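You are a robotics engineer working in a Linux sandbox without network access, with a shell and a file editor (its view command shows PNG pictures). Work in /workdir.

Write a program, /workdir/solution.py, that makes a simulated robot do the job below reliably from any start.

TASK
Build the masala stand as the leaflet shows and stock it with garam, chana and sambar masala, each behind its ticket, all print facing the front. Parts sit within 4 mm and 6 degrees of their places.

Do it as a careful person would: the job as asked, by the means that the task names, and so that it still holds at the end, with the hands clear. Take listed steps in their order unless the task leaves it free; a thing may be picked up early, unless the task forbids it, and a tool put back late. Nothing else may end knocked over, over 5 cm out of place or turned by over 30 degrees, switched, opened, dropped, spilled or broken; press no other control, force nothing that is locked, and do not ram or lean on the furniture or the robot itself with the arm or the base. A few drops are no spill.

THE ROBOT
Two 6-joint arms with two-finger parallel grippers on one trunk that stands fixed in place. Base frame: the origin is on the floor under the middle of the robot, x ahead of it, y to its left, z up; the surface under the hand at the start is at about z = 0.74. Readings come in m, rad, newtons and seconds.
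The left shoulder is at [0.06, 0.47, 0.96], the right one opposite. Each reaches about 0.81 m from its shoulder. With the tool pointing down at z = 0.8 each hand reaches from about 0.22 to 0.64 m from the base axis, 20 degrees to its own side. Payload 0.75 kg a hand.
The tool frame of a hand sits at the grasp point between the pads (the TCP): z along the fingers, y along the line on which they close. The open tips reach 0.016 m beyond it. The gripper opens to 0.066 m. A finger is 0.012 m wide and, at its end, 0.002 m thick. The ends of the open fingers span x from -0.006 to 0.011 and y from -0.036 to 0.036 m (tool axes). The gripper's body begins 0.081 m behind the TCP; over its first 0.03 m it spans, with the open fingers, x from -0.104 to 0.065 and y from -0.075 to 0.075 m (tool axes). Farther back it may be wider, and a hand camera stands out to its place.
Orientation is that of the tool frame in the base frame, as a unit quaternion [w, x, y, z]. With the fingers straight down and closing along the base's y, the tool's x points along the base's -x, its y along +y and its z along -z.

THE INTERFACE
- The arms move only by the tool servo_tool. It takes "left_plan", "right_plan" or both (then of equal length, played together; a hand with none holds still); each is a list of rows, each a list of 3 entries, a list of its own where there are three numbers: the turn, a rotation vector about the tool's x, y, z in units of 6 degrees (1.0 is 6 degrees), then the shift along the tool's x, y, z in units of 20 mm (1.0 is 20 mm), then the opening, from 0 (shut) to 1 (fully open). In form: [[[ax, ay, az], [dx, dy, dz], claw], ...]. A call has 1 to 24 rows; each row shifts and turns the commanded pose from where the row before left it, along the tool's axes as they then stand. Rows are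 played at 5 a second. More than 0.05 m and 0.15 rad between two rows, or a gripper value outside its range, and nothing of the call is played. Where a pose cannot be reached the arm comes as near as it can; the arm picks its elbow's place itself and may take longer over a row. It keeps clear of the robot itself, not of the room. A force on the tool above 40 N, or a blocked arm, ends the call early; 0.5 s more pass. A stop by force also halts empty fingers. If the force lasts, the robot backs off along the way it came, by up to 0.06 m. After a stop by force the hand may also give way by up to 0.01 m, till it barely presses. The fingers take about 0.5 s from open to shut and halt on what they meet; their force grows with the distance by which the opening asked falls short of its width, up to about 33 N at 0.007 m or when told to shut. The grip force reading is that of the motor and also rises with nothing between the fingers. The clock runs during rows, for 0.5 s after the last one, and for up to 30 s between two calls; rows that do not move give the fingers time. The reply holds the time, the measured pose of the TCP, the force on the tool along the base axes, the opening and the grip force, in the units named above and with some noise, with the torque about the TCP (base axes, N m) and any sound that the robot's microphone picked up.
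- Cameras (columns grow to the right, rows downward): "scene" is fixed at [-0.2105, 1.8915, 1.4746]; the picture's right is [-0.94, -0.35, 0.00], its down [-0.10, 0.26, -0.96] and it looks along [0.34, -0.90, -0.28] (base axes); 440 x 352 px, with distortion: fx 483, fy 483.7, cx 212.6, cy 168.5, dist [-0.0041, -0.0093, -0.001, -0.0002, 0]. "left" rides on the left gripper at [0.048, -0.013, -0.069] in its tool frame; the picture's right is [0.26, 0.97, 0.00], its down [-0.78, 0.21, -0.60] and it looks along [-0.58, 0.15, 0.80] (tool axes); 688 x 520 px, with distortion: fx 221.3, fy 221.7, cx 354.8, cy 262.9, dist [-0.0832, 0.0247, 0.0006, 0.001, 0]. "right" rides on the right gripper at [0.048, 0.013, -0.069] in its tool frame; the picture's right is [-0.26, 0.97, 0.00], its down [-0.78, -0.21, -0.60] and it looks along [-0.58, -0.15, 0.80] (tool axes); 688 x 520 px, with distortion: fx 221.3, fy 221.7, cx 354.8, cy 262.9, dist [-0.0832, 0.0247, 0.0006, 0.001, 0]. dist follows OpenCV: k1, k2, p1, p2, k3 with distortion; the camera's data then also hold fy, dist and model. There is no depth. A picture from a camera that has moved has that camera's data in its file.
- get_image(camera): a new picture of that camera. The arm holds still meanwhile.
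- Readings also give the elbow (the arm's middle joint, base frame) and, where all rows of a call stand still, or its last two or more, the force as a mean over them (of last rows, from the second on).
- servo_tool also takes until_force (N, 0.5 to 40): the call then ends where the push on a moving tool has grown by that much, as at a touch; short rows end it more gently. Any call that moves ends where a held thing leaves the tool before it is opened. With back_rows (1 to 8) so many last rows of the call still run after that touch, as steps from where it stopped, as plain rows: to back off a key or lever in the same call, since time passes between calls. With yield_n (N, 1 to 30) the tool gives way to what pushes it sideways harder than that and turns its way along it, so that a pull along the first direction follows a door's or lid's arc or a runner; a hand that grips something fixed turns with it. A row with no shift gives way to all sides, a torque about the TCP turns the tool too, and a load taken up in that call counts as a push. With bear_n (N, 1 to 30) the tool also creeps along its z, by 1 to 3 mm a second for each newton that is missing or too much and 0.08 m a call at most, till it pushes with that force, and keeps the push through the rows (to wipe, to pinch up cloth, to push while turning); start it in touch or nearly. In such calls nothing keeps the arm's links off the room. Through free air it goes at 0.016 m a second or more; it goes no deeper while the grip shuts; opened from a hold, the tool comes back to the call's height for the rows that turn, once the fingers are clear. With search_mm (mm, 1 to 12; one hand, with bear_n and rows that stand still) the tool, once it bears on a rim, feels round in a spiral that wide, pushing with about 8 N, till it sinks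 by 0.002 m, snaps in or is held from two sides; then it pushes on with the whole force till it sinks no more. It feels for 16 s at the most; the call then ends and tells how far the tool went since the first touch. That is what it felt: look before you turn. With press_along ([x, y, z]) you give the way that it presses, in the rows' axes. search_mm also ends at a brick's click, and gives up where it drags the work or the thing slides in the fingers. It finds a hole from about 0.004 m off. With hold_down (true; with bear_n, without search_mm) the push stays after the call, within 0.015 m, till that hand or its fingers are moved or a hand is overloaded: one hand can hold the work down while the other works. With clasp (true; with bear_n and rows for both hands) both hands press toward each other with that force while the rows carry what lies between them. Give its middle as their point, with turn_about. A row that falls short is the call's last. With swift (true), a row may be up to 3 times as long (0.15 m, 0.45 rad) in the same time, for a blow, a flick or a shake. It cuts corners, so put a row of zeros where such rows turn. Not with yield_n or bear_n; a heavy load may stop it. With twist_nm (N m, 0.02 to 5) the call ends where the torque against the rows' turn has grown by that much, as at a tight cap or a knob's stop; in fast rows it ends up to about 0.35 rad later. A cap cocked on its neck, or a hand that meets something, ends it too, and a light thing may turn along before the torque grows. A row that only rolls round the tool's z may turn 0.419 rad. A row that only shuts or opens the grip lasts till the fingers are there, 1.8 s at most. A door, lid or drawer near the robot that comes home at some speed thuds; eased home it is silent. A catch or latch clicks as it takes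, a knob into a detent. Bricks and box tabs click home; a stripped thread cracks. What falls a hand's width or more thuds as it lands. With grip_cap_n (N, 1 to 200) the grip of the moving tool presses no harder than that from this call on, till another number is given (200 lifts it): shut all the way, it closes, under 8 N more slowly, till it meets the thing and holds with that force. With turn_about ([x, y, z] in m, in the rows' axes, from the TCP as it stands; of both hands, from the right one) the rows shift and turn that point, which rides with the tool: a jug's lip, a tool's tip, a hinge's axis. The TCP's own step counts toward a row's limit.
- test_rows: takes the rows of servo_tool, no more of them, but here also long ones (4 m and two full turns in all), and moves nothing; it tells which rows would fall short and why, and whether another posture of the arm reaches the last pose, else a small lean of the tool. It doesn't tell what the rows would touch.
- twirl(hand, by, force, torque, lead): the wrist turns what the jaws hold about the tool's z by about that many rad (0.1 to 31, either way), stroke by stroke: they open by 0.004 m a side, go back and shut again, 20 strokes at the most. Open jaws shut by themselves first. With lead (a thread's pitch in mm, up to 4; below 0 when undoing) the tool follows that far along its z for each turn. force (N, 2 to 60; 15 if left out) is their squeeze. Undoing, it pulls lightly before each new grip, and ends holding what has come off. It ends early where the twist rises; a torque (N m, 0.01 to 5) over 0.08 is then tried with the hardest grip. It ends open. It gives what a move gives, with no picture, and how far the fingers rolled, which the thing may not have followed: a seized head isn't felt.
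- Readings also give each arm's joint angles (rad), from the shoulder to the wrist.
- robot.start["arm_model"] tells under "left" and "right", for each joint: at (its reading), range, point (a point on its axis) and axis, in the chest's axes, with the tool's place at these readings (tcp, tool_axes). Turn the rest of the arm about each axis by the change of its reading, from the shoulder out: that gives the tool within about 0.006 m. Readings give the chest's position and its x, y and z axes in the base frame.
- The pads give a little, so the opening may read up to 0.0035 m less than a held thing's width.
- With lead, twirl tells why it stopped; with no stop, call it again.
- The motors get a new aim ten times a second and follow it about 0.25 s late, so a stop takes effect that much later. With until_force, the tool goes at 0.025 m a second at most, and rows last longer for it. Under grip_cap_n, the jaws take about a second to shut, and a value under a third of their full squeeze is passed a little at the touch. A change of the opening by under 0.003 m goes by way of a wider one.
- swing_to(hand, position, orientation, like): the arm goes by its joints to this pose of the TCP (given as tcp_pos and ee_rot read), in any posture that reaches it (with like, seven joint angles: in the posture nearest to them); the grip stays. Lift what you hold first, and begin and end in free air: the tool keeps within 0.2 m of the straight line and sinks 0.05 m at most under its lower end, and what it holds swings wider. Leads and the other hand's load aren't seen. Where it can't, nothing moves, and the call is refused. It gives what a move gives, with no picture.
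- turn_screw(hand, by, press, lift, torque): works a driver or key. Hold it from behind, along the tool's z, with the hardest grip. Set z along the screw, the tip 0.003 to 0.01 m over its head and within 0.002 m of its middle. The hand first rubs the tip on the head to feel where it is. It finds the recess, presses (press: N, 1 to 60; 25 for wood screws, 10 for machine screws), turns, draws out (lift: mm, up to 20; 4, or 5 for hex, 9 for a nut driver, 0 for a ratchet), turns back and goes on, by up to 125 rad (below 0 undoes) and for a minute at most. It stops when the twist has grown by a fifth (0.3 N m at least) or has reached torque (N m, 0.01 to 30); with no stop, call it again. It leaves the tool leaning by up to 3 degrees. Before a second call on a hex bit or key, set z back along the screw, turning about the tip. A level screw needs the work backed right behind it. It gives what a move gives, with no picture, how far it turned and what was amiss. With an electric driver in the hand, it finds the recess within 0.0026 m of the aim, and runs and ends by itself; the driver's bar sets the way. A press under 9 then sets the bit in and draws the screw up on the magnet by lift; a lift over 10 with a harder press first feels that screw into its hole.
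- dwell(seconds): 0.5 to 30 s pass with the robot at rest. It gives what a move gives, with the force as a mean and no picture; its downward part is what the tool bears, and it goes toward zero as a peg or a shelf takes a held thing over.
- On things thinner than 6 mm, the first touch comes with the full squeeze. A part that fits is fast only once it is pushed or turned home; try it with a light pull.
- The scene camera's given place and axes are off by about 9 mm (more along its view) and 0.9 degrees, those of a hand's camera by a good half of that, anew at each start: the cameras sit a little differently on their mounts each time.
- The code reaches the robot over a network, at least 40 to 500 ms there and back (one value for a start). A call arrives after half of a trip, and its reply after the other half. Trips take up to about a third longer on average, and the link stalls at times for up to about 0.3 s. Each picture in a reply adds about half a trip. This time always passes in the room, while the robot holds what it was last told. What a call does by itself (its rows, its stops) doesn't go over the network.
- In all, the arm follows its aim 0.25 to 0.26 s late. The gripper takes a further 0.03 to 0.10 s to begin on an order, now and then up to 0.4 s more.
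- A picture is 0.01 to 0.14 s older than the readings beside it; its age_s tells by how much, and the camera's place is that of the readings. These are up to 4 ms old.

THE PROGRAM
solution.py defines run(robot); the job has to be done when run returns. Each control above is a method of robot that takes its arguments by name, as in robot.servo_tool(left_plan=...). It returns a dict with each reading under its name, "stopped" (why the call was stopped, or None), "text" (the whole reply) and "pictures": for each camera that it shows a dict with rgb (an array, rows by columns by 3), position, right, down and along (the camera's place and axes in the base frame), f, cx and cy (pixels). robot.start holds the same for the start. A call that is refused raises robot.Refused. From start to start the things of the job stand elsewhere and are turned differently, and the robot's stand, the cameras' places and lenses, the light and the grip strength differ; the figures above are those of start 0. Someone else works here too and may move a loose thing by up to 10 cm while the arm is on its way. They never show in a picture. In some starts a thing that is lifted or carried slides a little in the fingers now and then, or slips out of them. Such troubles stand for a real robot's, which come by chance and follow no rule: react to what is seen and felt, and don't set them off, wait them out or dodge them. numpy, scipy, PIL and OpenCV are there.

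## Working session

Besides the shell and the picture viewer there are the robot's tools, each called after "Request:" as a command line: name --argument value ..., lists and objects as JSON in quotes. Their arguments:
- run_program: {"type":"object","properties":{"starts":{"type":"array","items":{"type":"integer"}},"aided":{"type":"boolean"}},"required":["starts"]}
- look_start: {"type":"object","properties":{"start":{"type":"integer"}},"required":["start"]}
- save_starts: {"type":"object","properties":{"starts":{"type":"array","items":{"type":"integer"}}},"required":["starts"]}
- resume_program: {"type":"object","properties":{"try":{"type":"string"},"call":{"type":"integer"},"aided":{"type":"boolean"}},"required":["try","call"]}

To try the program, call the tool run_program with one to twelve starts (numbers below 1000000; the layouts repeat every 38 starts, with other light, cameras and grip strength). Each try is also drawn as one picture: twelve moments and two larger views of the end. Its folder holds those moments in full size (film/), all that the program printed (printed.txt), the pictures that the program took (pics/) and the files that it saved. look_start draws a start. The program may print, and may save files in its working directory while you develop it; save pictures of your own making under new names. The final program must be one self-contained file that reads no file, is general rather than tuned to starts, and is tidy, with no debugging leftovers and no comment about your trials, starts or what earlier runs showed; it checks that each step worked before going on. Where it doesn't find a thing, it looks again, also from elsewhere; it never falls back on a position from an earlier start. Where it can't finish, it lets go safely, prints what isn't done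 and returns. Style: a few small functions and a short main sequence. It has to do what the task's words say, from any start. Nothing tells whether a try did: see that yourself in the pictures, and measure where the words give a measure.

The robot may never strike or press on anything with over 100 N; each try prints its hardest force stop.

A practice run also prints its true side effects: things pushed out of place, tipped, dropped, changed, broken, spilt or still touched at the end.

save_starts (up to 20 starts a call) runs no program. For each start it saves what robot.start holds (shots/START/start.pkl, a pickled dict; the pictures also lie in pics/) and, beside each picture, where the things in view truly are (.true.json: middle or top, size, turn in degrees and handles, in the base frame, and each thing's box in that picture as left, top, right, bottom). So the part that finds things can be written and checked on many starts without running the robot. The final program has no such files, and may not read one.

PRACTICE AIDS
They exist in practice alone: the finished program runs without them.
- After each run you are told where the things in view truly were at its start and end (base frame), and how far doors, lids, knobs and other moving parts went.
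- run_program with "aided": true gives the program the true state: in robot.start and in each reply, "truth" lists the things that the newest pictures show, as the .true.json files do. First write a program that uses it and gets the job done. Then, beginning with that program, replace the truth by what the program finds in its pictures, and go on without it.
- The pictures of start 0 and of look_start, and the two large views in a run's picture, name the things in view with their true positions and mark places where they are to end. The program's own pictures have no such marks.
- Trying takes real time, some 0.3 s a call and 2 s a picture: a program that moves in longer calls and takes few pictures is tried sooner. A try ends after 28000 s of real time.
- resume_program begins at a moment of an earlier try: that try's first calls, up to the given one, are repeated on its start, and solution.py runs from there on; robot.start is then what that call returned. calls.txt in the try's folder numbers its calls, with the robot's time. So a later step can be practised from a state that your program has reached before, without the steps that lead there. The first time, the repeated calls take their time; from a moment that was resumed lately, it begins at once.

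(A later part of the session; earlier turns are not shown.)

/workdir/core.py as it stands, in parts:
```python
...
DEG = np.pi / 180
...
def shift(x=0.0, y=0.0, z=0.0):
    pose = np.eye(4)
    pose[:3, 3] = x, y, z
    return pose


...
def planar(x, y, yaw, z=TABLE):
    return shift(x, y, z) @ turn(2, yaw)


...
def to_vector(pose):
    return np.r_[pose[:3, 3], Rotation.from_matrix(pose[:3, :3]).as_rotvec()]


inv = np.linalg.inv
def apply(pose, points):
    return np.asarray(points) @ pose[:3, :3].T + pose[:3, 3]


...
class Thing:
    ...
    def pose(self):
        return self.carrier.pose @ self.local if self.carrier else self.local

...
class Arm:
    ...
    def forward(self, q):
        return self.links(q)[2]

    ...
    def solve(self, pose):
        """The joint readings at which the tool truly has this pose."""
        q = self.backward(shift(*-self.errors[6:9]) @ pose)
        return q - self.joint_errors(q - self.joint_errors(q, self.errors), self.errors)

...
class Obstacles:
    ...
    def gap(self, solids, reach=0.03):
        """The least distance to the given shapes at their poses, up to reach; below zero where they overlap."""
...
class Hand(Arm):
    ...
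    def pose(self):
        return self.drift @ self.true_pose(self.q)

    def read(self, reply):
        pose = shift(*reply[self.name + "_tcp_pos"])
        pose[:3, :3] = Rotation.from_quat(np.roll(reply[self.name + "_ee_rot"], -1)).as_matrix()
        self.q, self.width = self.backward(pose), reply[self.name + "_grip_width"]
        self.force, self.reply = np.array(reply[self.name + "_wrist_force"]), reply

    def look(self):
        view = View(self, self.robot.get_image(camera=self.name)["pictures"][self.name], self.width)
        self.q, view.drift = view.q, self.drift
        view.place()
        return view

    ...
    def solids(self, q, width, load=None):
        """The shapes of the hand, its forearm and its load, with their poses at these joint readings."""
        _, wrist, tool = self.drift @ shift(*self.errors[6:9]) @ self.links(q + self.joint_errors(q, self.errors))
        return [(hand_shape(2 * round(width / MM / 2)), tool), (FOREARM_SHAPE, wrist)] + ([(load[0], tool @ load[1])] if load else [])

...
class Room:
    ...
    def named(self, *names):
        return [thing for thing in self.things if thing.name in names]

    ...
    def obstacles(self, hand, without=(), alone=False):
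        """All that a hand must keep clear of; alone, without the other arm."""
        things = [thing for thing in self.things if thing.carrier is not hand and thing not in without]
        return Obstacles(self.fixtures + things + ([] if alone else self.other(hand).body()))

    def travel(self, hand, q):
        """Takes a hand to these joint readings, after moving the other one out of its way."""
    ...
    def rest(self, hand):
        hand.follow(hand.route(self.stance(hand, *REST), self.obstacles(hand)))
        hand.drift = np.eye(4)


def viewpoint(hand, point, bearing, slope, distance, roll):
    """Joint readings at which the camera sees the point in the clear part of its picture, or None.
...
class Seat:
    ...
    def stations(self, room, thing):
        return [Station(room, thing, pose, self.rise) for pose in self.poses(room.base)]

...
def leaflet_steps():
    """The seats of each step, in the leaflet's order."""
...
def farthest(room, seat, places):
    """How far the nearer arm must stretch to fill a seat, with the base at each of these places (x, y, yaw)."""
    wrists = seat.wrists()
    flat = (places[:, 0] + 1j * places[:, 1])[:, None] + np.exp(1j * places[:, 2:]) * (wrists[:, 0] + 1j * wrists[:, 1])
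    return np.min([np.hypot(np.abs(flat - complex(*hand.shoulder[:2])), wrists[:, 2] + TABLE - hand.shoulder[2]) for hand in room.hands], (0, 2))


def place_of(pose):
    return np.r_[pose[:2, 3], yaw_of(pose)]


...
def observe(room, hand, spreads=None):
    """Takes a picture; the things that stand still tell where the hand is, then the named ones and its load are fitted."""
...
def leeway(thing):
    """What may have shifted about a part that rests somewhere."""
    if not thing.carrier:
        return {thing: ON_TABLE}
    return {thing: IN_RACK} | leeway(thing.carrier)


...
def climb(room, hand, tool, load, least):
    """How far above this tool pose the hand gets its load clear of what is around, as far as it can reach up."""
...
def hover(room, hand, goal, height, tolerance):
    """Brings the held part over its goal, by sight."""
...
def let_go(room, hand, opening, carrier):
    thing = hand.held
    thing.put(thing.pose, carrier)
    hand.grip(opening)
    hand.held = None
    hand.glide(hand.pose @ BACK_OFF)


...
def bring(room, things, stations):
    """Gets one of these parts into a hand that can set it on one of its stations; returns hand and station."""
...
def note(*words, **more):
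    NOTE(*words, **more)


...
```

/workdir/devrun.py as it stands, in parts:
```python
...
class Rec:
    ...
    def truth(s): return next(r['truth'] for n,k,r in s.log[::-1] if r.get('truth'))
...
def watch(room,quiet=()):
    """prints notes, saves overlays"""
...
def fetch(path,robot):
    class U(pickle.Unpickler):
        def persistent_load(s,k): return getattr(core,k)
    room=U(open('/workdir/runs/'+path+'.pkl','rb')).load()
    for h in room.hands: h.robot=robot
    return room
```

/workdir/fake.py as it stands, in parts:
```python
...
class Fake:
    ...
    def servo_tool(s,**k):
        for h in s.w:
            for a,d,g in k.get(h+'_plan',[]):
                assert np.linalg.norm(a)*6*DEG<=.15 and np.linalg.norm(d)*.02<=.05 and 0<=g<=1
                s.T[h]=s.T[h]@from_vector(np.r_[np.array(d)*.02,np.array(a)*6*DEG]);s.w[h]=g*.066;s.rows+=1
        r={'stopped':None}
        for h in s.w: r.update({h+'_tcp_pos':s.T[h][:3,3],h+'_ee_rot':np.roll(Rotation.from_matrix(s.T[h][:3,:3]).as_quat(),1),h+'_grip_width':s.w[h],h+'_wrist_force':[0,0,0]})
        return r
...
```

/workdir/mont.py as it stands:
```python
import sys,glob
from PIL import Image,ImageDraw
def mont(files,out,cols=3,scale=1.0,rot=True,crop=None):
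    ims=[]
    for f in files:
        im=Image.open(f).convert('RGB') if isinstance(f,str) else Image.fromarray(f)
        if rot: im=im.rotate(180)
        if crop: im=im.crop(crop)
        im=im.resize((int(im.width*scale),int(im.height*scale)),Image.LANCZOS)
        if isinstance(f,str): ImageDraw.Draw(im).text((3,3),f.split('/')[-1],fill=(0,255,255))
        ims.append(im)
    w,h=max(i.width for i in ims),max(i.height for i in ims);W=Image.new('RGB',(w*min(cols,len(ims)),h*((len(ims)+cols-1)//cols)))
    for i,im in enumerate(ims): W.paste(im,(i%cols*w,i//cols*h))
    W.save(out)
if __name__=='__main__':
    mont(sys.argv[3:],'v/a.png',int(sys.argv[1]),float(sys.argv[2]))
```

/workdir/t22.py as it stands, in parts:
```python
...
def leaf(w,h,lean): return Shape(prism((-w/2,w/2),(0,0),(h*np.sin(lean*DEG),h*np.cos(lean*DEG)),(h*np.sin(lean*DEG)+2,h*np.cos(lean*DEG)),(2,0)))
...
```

```bash
cd /workdir; head -c 3000 runs/024_start6/printed.txt
```

```text
  0 plan divider r (35,86,28,camdn)
  3 observe o1 r drift [ 2  1 -1 -7  3 -8] base:0.00/0
  6 observe o2 r drift [ 2  2 -1 -7  0 -8] base:0.00/0
  6 at grasp [ 2.   0.8 -1.5] [-0.  -0.7 -0.6] 
  9 observe o3 r drift [ 2  2 -1 -6  1 -7] base:0.00/0 divi*:0.90/86
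  9 lifted [ 1.4 -0.  -0.8] [-0.  -0.7 -0.2] r:w5.0 F[-1 -1 -4]
  9 plan divider r (34,88,28,camdn)
 13 observe o4 r drift [-1  0  0 -1  0  0] base:0.94/416 divi*:0.87/87
 15 observe o5 r drift [-1  0  0 -1 -1  0] base:0.94/471 divi*:0.90/87
 15 hover [ 1.  -0.3 -2.5] [-0.1  0.3 -0.2] r:w5.0 F[-2 -5  0]
311.7 None ['the right tool went since the first touch: [-0.0031, 0.0006, -0.0013]']
 16 search [ 0.7 -0.2  3.6] [-1.  -1.  -1.9] r:w5.1 F[-1 -7 16]
 17 observe o6 r drift [ 0 -1  0 -2 -4 -2] base:0.84/544 divi*:0.20/51
 17 seen [0.4 1.2 2.7] [-1.2 -1.2 -2.9] r:w5.1 F[-1 -7 16]
 20 observe o7 r drift [ 0 -1  0 -3 -3 -2] base:0.87/580 divi:0.20/114
 20 left [0.3 1.2 2.7] [-1.9 -0.8 -3.2] 
 20 plan divider rl (62,97,0,camdn) (35,86,60,camdn)
 24 observe o8 r drift [ 0  1  0 -1  1  2] base:0.00/0
 27 observe o9 r drift [ 1  1  0  0  2 -4] base:0.00/0
 27 at grasp [2.  1.6 2.2] [-0.3  0.  -0.2] 
 30 observe o10 r drift [ 0  1  0  1  3 -4] base:0.00/0 divi*:0.94/99
 30 lifted [ 1.2  0.  -0.4] [-0.2  0.5 -0.2] r:w5.2 F[-1  1 -2]
 30 plan divider rl (61,95,1,camdn) (35,86,60,camdn)
 33 observe o11 r drift [-1  1  0  1  3 -3] base:0.91/290 divi*:0.94/103
 38 meet o12 l drift [ 0  1 -1 -5  4  6] divi*:0.66/101 [ 2.  -2.   0.3] [-0.2  0.3  0.7]
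 40 meet o13 l drift [ 1  1 -2 -5 19 10] divi*:0.72/90 [-0.9  0.3  1.5] [-0.2  0.9  0.5]
 42 meet o14 l drift [ 1  2 -1 -1 27  9] divi*:0.71/89 [ 0.2 -0.6  2.8] [0.6 0.7 0.3]
 46 observe o15 l drift [-1 -1 -1  9 19  6] base:0.00/0 divi*:0.84/57
 46 taken over [-2.8  0.9 -1.9] [-0.2 -0.4 -0.2] l:w5.0 F[ 3 -7  0]
 46 plan divider l (40,86,59,camdn)
 51 observe o16 l drift [-1  2  1  1  2  1] base:0.91/70 divi*:0.80/59
 53 observe o17 l drift [0 2 1 1 0 3] base:0.74/87 divi:0.08/43 divi*:0.82/57
 53 hover [-0.7 -1.9  1.6] [-0.1  0.2  0.3] l:w5.0 F[1 0 1]
 55 observe o18 l drift [0 3 1 0 1 2] base:0.74/91 divi:0.16/45 divi*:0.86/59
 55 hover [-1.9 -0.2 -1.6] [ 0.2 -0.  -0.2] l:w5.0 F[ 0 -1  0]
 57 observe o19 l drift [0 2 1 0 0 3] base:0.81/97 divi:0.16/45 divi*:0.86/60
 57 hover [-2.3  0.2 -1.7] [ 0.4  0.3 -0.2] l:w5.0 F[-3  4  0]
 59 observe o20 l drift [0 2 1 1 0 3] base:0.74/80 divi:0.08/43 divi*:0.78/59
 59 hover [ 1.9 -1.4  1. ] [-0.2 -0.6  0.1] l:w5.0 F[-1  1  0]
414.1 None ['the left tool went since the first touch: [0.0064, 0.0032, -0.0681]']
 60 search [ 6.5 -0.4  2.5] [-1.2  0.1 -0.7] l:w5.0 F[-2  0  4]
 61 observe o21 l drift [-3  8  4 -6  2  0] base:0.80/132 divi:0.04/45 samb:0.23/92 divi*:0.10/25
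 61 seen [2.1 1.2 3.3] [-1.   0.8 -0.4] l:w5.0 F[-2  0  4]
429.8 None ['the left tool went since the first touch: [-0.011, 0.0043, -0.0021]']
 62 search [-6.4  1.   0.1] [-2.  -0.7 -0.2] l:w5.0 F[10 -7  9]
 63 observe o22 l drift [ -3   4   5 -21  -3  -5] b
```

```bash
cd /workdir; R=runs/024_start6; python mont.py 3 0.8 $R/o006.jpg $R/o007.jpg $R/o013.jpg $R/o017.jpg $R/o021.jpg $R/o023.jpg
```

```text
(no output)
```

View /workdir/v/a.png

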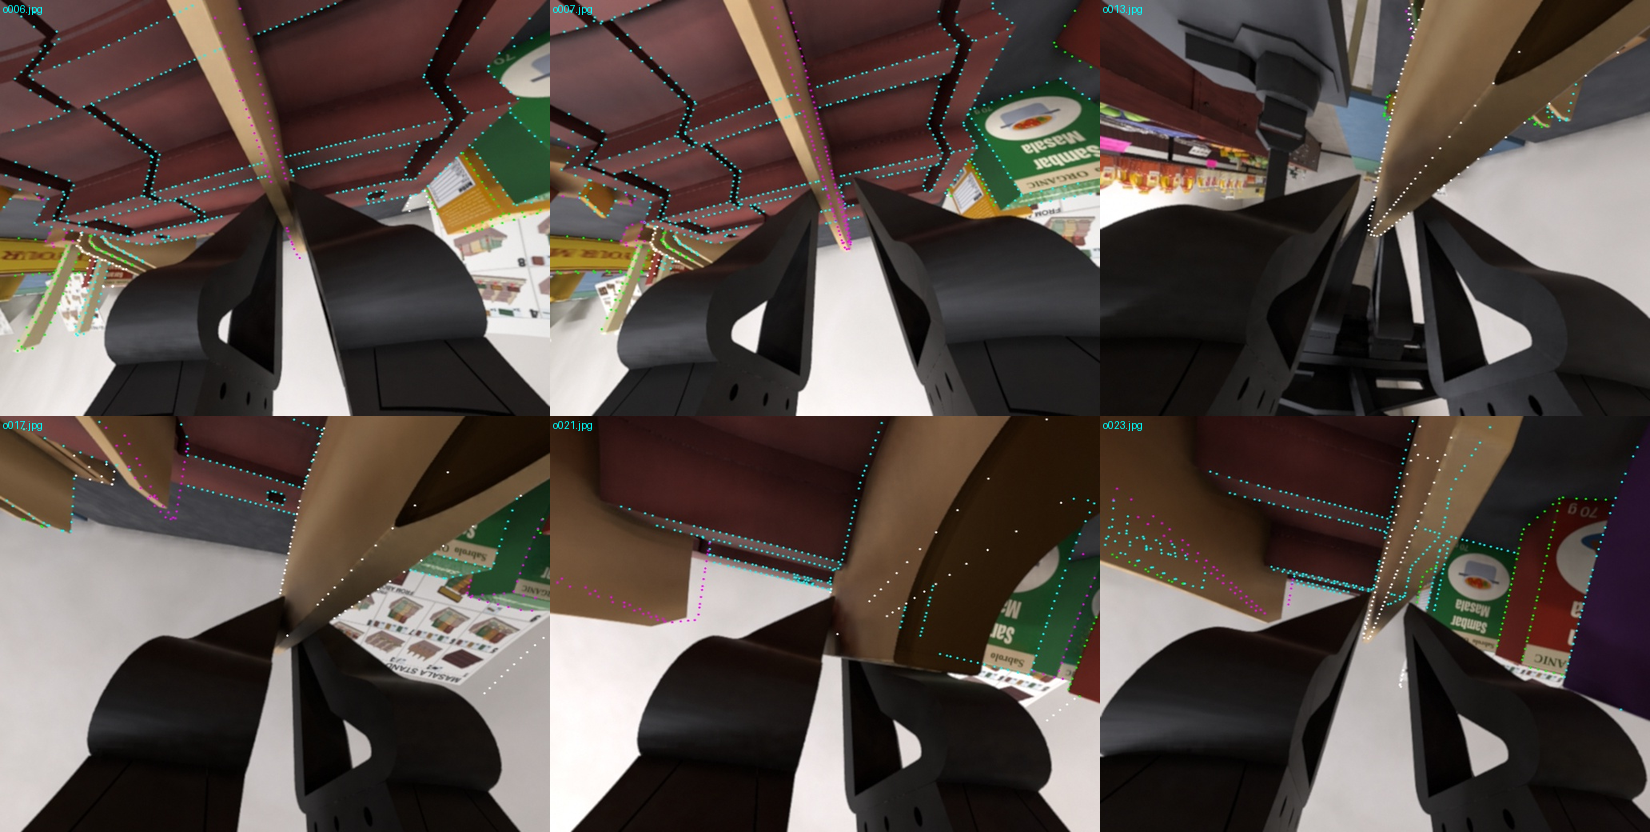

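```bash
cd /workdir; ls runs/021_start6/pics | grep png | tail -9 | tr '\n' ' '; python - <<'E'
import cv2,glob,numpy as np
from mont import mont
F=sorted(glob.glob('runs/021_start6/pics/*.png'))
ims=[]
for f in (F[-10],F[-9],F[-1]):
    im=cv2.imread(f)[...,::-1].astype(float)/255
    ims.append(np.uint8(255*np.clip(im*1.6,0,1)**.6))
mont(ims,'v/a.png',3,1,True)
E
cat start0/pics/000_scene.json | head -c 600; ls start0/pics
```

```text
144_right.png 149_right.png 151_right.png 153_right.png 155_right.png 158_right.png 160_right.png 162_right.png 166_right.png {"position": [-0.2105, 1.8915, 1.4746], "right": [-0.9361, -0.3517, 0.0], "down": [-0.0983, 0.2618, -0.9601], "along": [0.3377, -0.8988, -0.2796], "f": 483.0, "cx": 212.6, "cy": 168.5, "fy": 483.7, "dist": [-0.0041, -0.0093, -0.001, -0.0002, 0], "model": "radial", "age_s": 0.119}000_left.json
000_left.png
000_right.json
000_right.png
000_scene.json
000_scene.png
```

View /workdir/v/a.png

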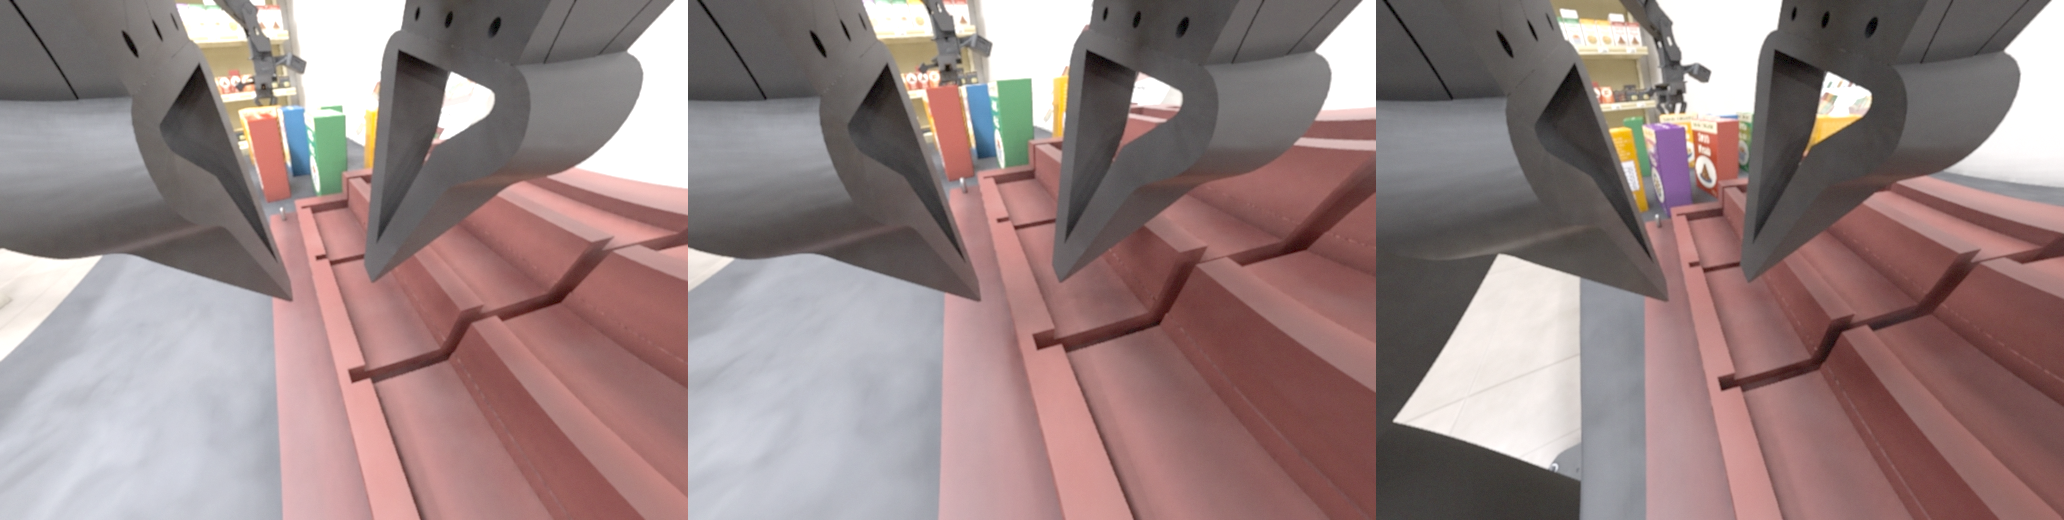

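```bash
cd /workdir; python - <<'E'
import cv2,glob,numpy as np
from mont import mont
F=sorted(glob.glob('runs/021_start6/pics/*.png'))
def z(f,x0,y0,w,h,k,g=2.2):
    im=cv2.imread(f)[::-1,::-1,::-1].astype(float)/255
    im=np.uint8(255*np.clip(im*g,0,1)**.7)[y0:y0+h,x0:x0+w]
    return cv2.resize(im,None,fx=k,fy=k,interpolation=cv2.INTER_CUBIC)
G=sorted(glob.glob('runs/023_start6/pics/*.png'))
print(G)
mont([z(F[-9],320,220,240,150,4),z(F[-8],260,250,400,250,2.4),z(G[1],260,270,320,250,2.4),z(G[2],260,270,320,250,2.4)],'v/a.png',2,1,False)
E
```

```text
['runs/023_start6/pics/185_right.png', 'runs/023_start6/pics/187_right.png', 'runs/023_start6/pics/190_right.png', 'runs/023_start6/pics/192_right.png', 'runs/023_start6/pics/195_right.png']
```

View /workdir/v/a.png

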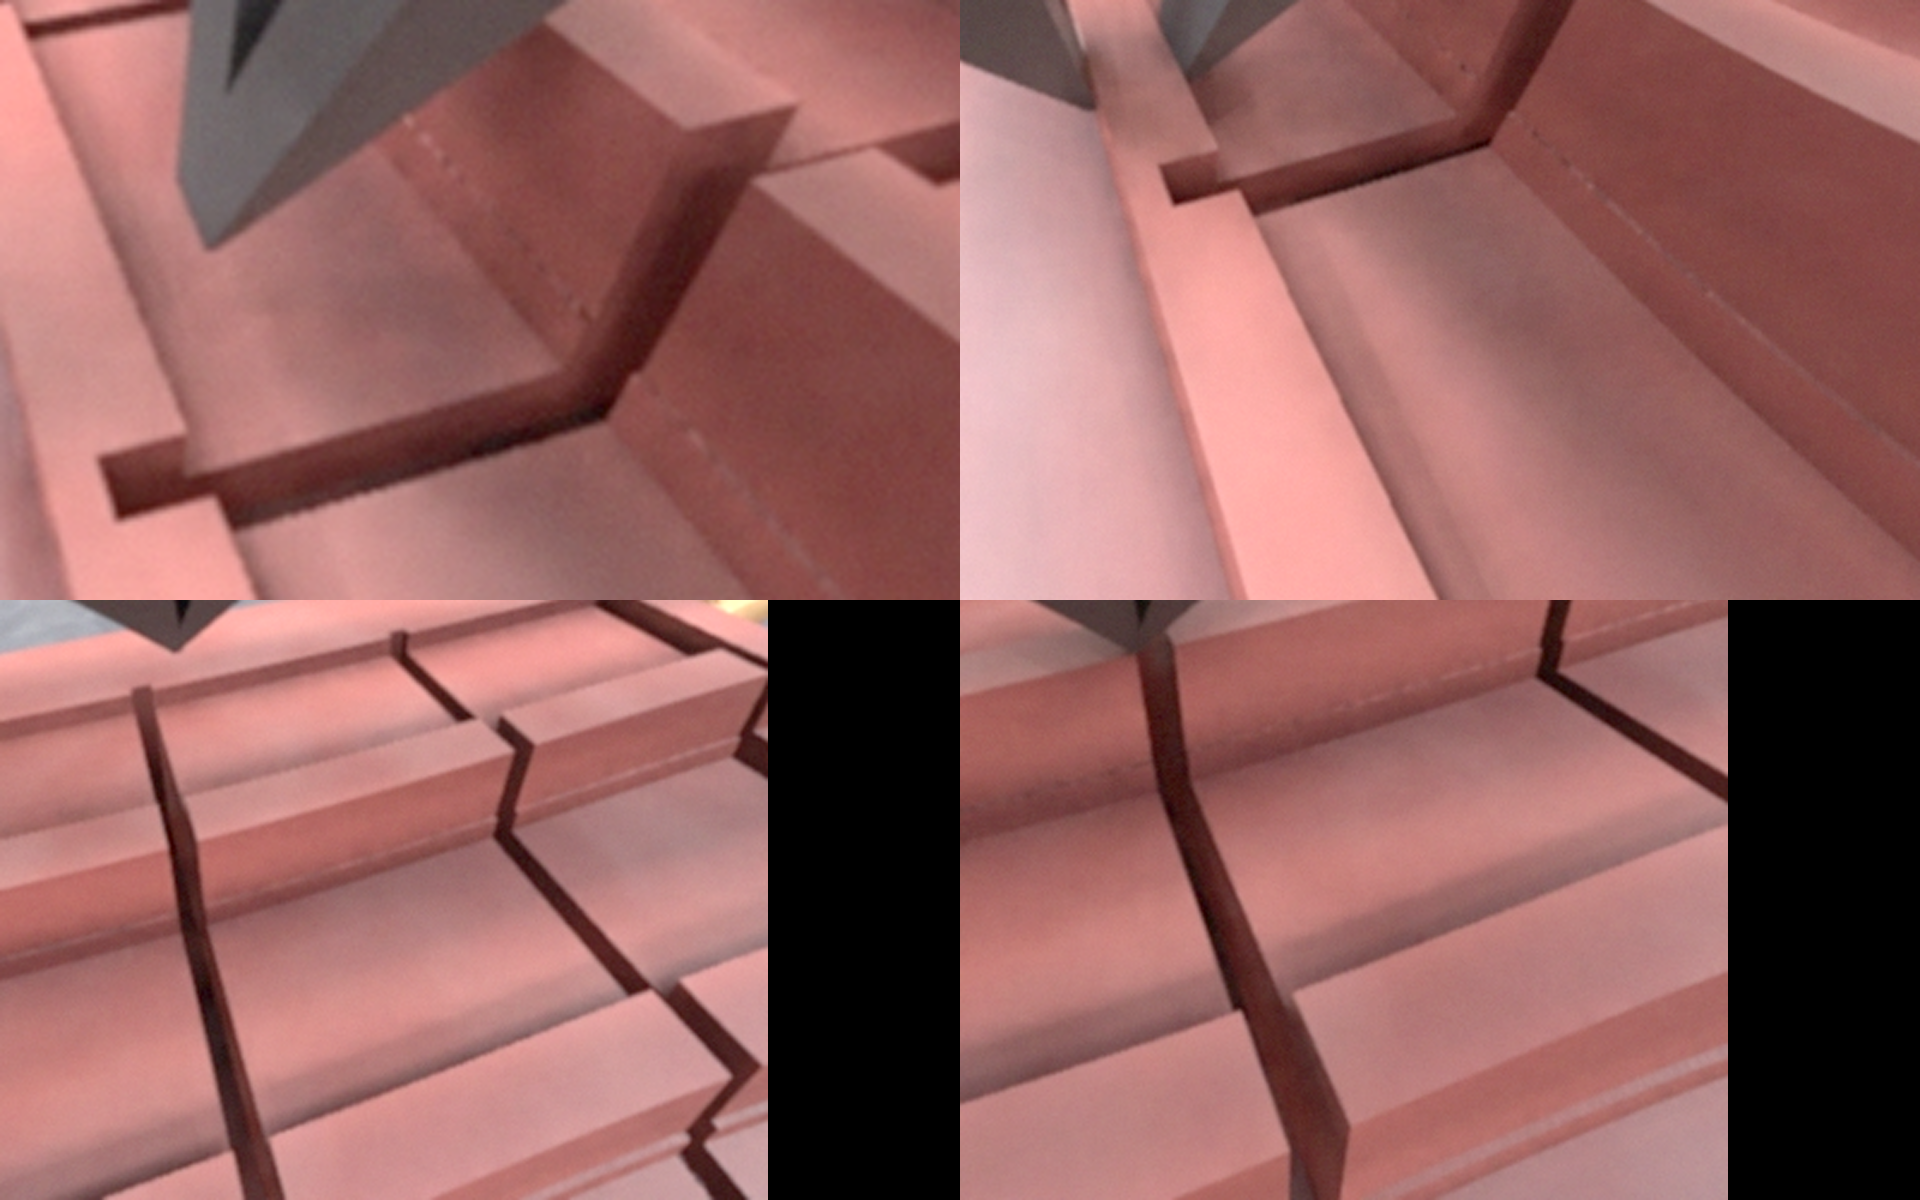

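View /workdir/runs/024_start6/film.png

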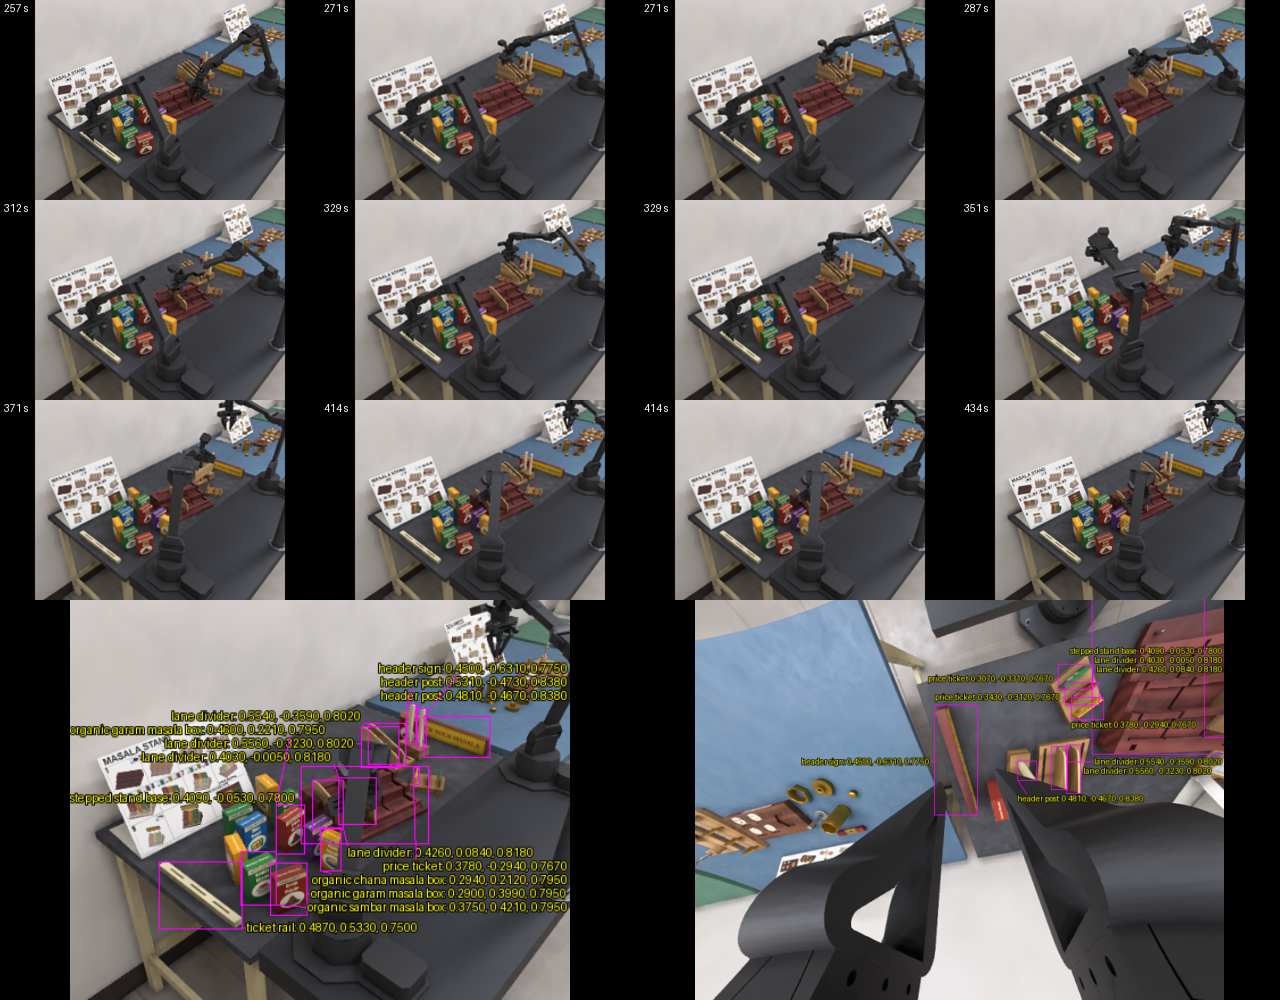

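```bash
cd /workdir; ls v pics | head -60; ls runs | head -20
```

```text
pics:

v:
a.png
b.png
002_start1
004_start0
005_start15
006_start15
007_start15
008_start15
009_start0
009_start1
009_start11
009_start20
009_start3
009_start7
010_start0
010_start11
010_start2
010_start20
011_start11
012_start11
013_start11
014_start11
```

```bash
cd /workdir; for r in 002_start1 004_start0; do ls runs/$r/pics | grep png | tr '\n' ' '; echo; done; ls runs/002_start1 runs/004_start0; python - <<'E'
import glob
from mont import mont
F=sorted(glob.glob('runs/002_start1/pics/*.png'))+sorted(glob.glob('runs/004_start0/pics/*.png'))
mont(F[:30],'v/a.png',6,.35)
E
```

```text
000_left.png 000_right.png 000_scene.png 

runs/002_start1:
pics

runs/004_start0:
calls.txt
film.png
printed.txt
solution.pyls: cannot access 'runs/004_start0/pics': No such file or directory
```

View /workdir/v/a.png

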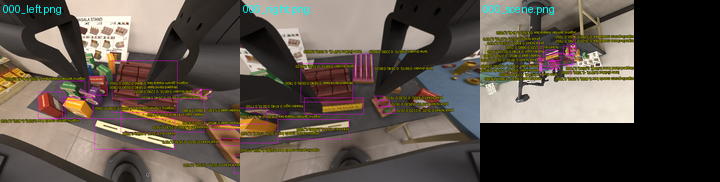

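```bash
cd /workdir; cat >> devrun.py <<'E'
def heard(r): return [l for l in r['text'].split('\n') if any(w in l for w in('went','sound','click','thud','hear','micro'))]
def true_rel(robot,name,near=None):
    """true poses of things with this word in their name, in the true base's frame (mm)"""
    T=robot.truth();b=next((t for t in T if 'stand base' in t['name']),None)
    if b is None: return 'no base in truth'
    B=core.inv(core.planar(*b['centre'][:2],b['yaw']*DEG));out=[]
    for t in T:
        p=core.apply(B,t['centre'])*1e3
        if name in t['name'] and abs(p[0])<170 and abs(p[1])<135: out.append(f"{t['name'].split()[-1]}({p[0]:.0f},{p[1]:.0f}) foot {t['foot_top_z'][0]*1e3-740:.0f} top {t['foot_top_z'][1]*1e3-740:.0f} yaw {(t['yaw']-b['yaw']+180)%360-180:.0f} tilt {t['tilt']}")
    return '; '.join(out)
E
cat > solution.py <<'E'
import sys,time; sys.path.insert(0,'/workdir')
from core import *
from devrun import *
def run(robot):
    robot=Rec(robot);room=fetch('021_start6/pulled',robot);watch(room)
    try:
      L=room.hands[0];leaf=room.named('leaflet')[0]
      for y,z in ((-.1,.18),(.1,.18),(-.1,.08),(.1,.08)):
        p=apply(leaf.pose,(z*.4,y,z))
        for d,sl in itertools.product((.17,.2,.23,.26),(65,55,45,35)):
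            q=viewpoint(L,p,0,sl,d,0)
            if q is not None and room.obstacles(L).gap(L.solids(q,L.width))>.015: room.travel(L,q);L.look();print(d,sl);break
      room.rest(L)
      steps=leaflet_steps()
      here=place_of(room.base.pose)[None]
      for seat in sorted(steps[0],key=lambda s:-farthest(room,s,here)[0])[:1]:
        hand,station=bring(room,[t for t in room.named('divider') if t.carrier is not room.base],lambda t:seat.stations(room,t))
        thing=hand.held;tool=station.pose@inv(thing.local)
        goal=lambda:room.base.pose@seat.local
        def show(w): note(w,error=to_vector(inv(goal())@thing.pose));print('   TRUE',true_rel(robot,'divider'))
        def down(): return (hand.forward(hand.q)[:3,:3].T@(0,0,-1)).tolist()
        room.travel(hand,hand.solve(shift(z=climb(room,hand,tool,(thing,thing.local),station.rise))@tool))
        observe(room,hand,leeway(room.base))
        hover(room,hand,lambda:goal()@shift(-.003),seat.depth+.006,.0015)
        for i,o in enumerate([dict(bear_n=4),dict(bear_n=4),dict(bear_n=4,search_mm=3),dict(bear_n=8),dict(bear_n=15),dict(bear_n=25)]):
            r=robot.servo_tool(**{hand.name+'_plan':[[[0,0,0],[0,0,0],0]]*(3 if 'search_mm' in o else 15)},press_along=down(),**o);hand.read(r);hand.order=hand.forward(hand.q)
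            print(o,r['time_s'],r['stopped'],heard(r))
            observe(room,hand,leeway(room.base));show('seen')
        let_go(room,hand,.02,room.base)
        observe(room,hand,leeway(thing));show('left')
    except Exception: traceback.print_exc()
    for n,k,r in robot.log:
        if r.get('stopped') or heard(r): print(r['stopped'],heard(r))
E
```

```text
(no output)
```

Request:
resume_program --try "021_start6" --call 137 --aided true

```text
start 6: the program ran to its end; ended at 333 s after 41 calls; force stops 0; side effects: none; picture: runs/025_start6/film.png
truly, at the start (base frame, m): stepped stand base middle [0.556, -0.064, 0.78], turned -94.0 degrees; lane divider middle [0.559, -0.287, 0.802], turned -94.0 degrees; lane divider middle [0.556, -0.323, 0.802], turned -94.0 degrees; lane divider middle [0.554, -0.359, 0.802], turned -94.0 degrees; lane divider middle [0.552, -0.395, 0.802], turned -94.0 degrees; header post middle [0.481, -0.467, 0.838], turned -97.0 degrees; header post middle [0.531, -0.473, 0.838], turned -97.0 degrees; header sign middle [0.351, -0.08, 0.775], turned -95.0 degrees; ticket rail middle [0.273, -0.039, 0.75], turned -88.0 degrees; price ticket middle [0.343, -0.312, 0.767], turned -63.0 degrees; price ticket middle [0.378, -0.294, 0.767], turned -63.0 degrees; price ticket middle [0.307, -0.331, 0.767], turned -63.0 degrees; organic chana masala box middle [0.294, 0.212, 0.795], turned -175.0 degrees; organic garam masala box middle [0.29, 0.399, 0.795], turned -109.0 degrees; organic sambar masala box middle [0.375, 0.421, 0.795], turned -101.0 degrees; organic garam masala box middle [0.46, 0.221, 0.795], turned -86.0 degrees
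truly, at the end (base frame, m): stepped stand base middle [0.409, -0.053, 0.78], turned -102.0 degrees; lane divider middle [0.42, -0.008, 0.817], turned -102.0 degrees; lane divider middle [0.556, -0.323, 0.802], turned -94.0 degrees; lane divider middle [0.554, -0.359, 0.802], turned -94.0 degrees; lane divider middle [0.552, -0.395, 0.802], turned -94.0 degrees; header post middle [0.481, -0.467, 0.838], turned -97.0 degrees; header post middle [0.531, -0.473, 0.838], turned -97.0 degrees; header sign middle [0.45, -0.631, 0.775], turned -179.0 degrees; ticket rail middle [0.487, 0.533, 0.75], turned 0.0 degrees; price ticket middle [0.343, -0.312, 0.767], turned -63.0 degrees; price ticket middle [0.378, -0.294, 0.767], turned -63.0 degrees; organic chana masala box middle [0.294, 0.212, 0.795], turned -175.0 degrees; organic garam masala box middle [0.29, 0.399, 0.795], turned -109.0 degrees; organic sambar masala box middle [0.375, 0.421, 0.795], turned -101.0 degrees; organic garam masala box middle [0.46, 0.221, 0.795], turned -86.0 degrees; organic chana masala box middle [0.471, 0.412, 0.795], turned -23.0 degrees
rve o2 r drift [ 2  2 -1 -5  0 -6] base:0.00/0
 16 at grasp [-0.1  1.6 -2.9] [-0.1 -1.1 -0.2] 
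 19 observe o3 r drift [ 1  2  0 -5  2 -4] base:0.00/0 divi*:0.90/89
 19 lifted [ 1.6 -0.  -0.5] [ 0.1 -0.7 -0.1] r:w5.2 F[ 0  0 -3]
 19 plan divider r (33,89,28,camdn)
 22 observe o4 r drift [-1  0  0 -1  0  0] base:0.95/397 divi*:0.92/91
 24 observe o5 r drift [-1  0  0 -1 -1  0] base:0.94/473 samb:0.45/50 divi*:0.90/92
 24 hover [ 1.  -3.  -1.7] [-0.9 -0.2  0.2] r:w5.2 F[1 3 2]
 26 observe o6 r drift [-1  0  0 -1 -1  0] base:0.94/484 divi*:0.93/91
 26 hover [-0.7 -0.1 -1.7] [-0.2  0.8 -0. ] r:w5.2 F[6 9 0]
{'bear_n': 4} 306.6 None []
 28 observe o7 r drift [ 0  0  0 -2 -3  0] base:0.96/493 samb:0.46/52 divi*:0.93/79
 28 seen [-1.   0.3 47.5] [-0.5  0.2 -0.3] r:w5.3 F[1 2 2]
   TRUE divider(-47,-6) foot 55 top 171 yaw -1 tilt 1
{'bear_n': 4} 310.8 None []
 30 observe o8 r drift [ 0 -1  0 -2 -3 -1] base:0.94/519 samb:0.35/47 divi*:0.91/74
 30 seen [ 0.4 -0.  36. ] [-0.7  0.2 -0.5] r:w5.4 F[-2 -4  2]
   TRUE divider(-47,-5) foot 43 top 159 yaw -1 tilt 2
{'bear_n': 4, 'search_mm': 3} 315.3 stopped in row 3 (right hand): it sank and bears again, or is held from two sides; the commanded pose is now the measured one ['the right tool went since the first touch: [0.0014, -0.0011, -0.0128]']
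 32 observe o9 r drift [ 0 -1  0 -2 -3 -2] base:0.91/567 divi*:0.87/63
 32 seen [ 1.4 -0.4 22.5] [-0.4  0.5 -0.3] r:w5.3 F[-2 -5 -1]
   TRUE divider(-46,-4) foot 30 top 145 yaw 0 tilt 1
{'bear_n': 8} 319.5 None []
 34 observe o10 r drift [ 0 -1  0 -3 -3 -3] base:0.91/506 divi*:0.79/53
 34 seen [-3.2  0.2 11.2] [ 0.1  6.9 -0.1] r:w5.4 F[ 0 -3  6]
   TRUE divider(-46,-1) foot 12 top 142 yaw 0 tilt 6
{'bear_n': 15} 323.6 None []
 36 observe o11 r drift [ 0 -2  0 -3 -3 -2] base:0.88/489 divi*:0.82/51
 36 seen [-3.2  0.6 11.2] [ 0.1  6.9 -0. ] r:w5.4 F[-4 -6 16]
   TRUE divider(-46,0) foot 12 top 142 yaw 0 tilt 6
{'bear_n': 25} 327.8 None []
 38 observe o12 r drift [-1 -2  0 -2 -4 -1] base:0.83/441 divi*:0.50/43
 38 seen [-7.1  3.2 -1.7] [ 0.3 12.9 -1.5] r:w5.3 F[-10 -14  26]
   TRUE divider(-46,0) foot 12 top 142 yaw 0 tilt 6
 41 observe o13 r drift [ 0 -1  0 -3 -4 -2] base:0.84/535 divi:0.36/83
 41 left [-7.1  3.4 -1.7] [-0.3 13.4 -1.4] 
   TRUE divider(-46,1) foot 12 top 142 yaw 0 tilt 6
stopped in row 3 (right hand): it sank and bears again, or is held from two sides; the commanded pose is now the measured one ['the right tool went since the first touch: [0.0014, -0.0011, -0.0128]']
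```

```bash
cd /workdir; head -c 1200 runs/025_start6/printed.txt; python mont.py 2 1.3 $(ls runs/025_start6/pics/*left.png | head -4)
```

```text
0.17 65
0.17 65
0.17 55
0.17 55
 10 plan divider r (35,86,28,camdn)
 13 observe o1 r drift [ 2  2 -1 -6  2 -7] base:0.00/0
 16 observe o2 r drift [ 2  2 -1 -5  0 -6] base:0.00/0
 16 at grasp [-0.1  1.6 -2.9] [-0.1 -1.1 -0.2] 
 19 observe o3 r drift [ 1  2  0 -5  2 -4] base:0.00/0 divi*:0.90/89
 19 lifted [ 1.6 -0.  -0.5] [ 0.1 -0.7 -0.1] r:w5.2 F[ 0  0 -3]
 19 plan divider r (33,89,28,camdn)
 22 observe o4 r drift [-1  0  0 -1  0  0] base:0.95/397 divi*:0.92/91
 24 observe o5 r drift [-1  0  0 -1 -1  0] base:0.94/473 samb:0.45/50 divi*:0.90/92
 24 hover [ 1.  -3.  -1.7] [-0.9 -0.2  0.2] r:w5.2 F[1 3 2]
 26 observe o6 r drift [-1  0  0 -1 -1  0] base:0.94/484 divi*:0.93/91
 26 hover [-0.7 -0.1 -1.7] [-0.2  0.8 -0. ] r:w5.2 F[6 9 0]
{'bear_n': 4} 306.6 None []
 28 observe o7 r drift [ 0  0  0 -2 -3  0] base:0.96/493 samb:0.46/52 divi*:0.93/79
 28 seen [-1.   0.3 47.5] [-0.5  0.2 -0.3] r:w5.3 F[1 2 2]
   TRUE divider(-47,-6) foot 55 top 171 yaw -1 tilt 1
{'bear_n': 4} 310.8 None []
 30 observe o8 r drift [ 0 -1  0 -2 -3 -1] base:0.94/519 samb:0.35/47 divi*:0.91/74
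 30 seen [ 0.4 -0.  36. ] [-0.7  0.2 -0.5] r:w5.4 F[-2 -4  2]
   TRUE divider(-47,-5) foot 43 top 159 yaw -1 tilt 2
{'bear
```

View /workdir/v/a.png

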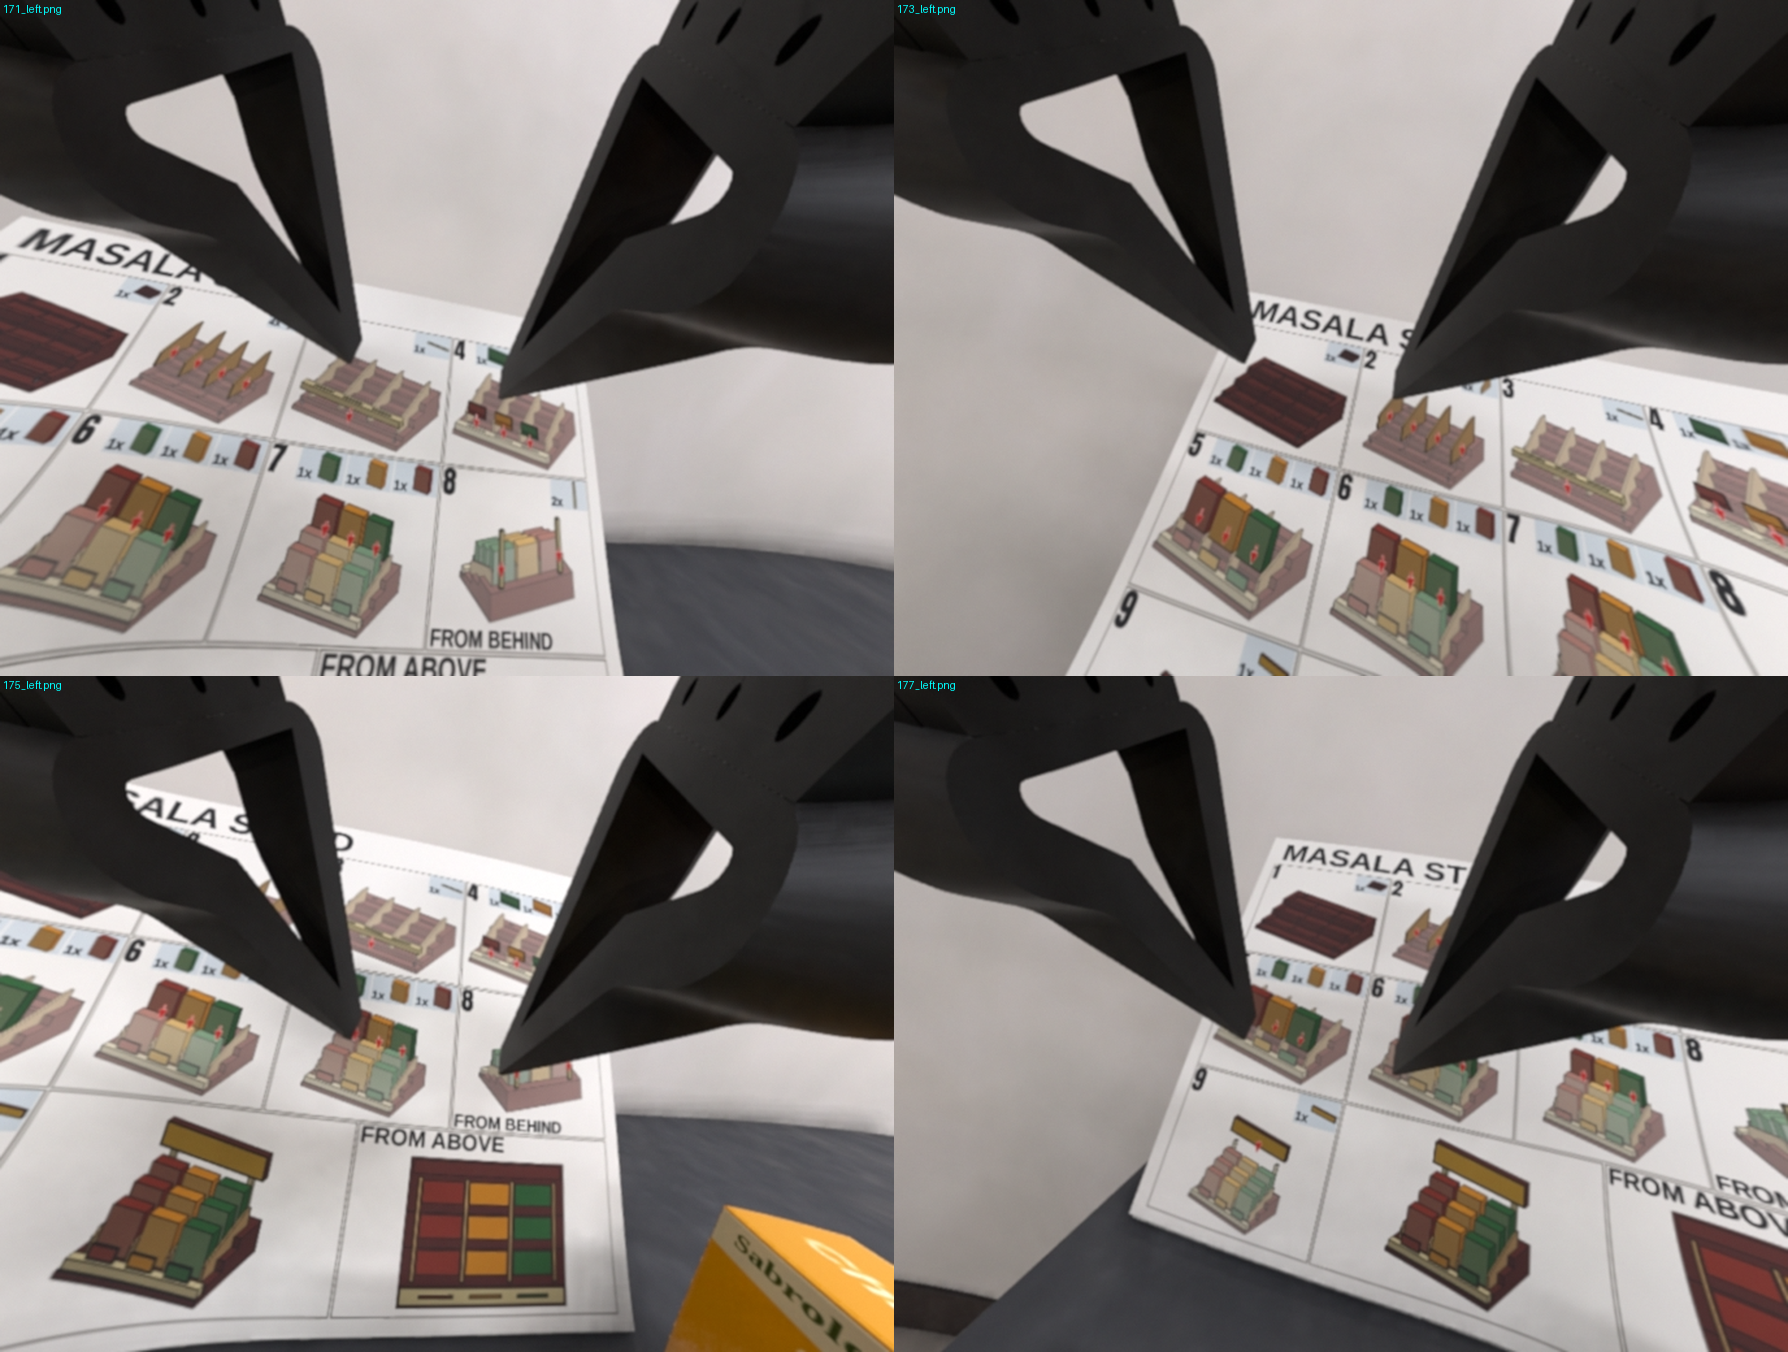

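```bash
cd /workdir; R=runs/025_start6; python mont.py 3 1 $R/o002.jpg $R/o003.jpg $R/o006.jpg $R/o008.jpg $R/o009.jpg $R/o010.jpg
```

```text
(no output)
```

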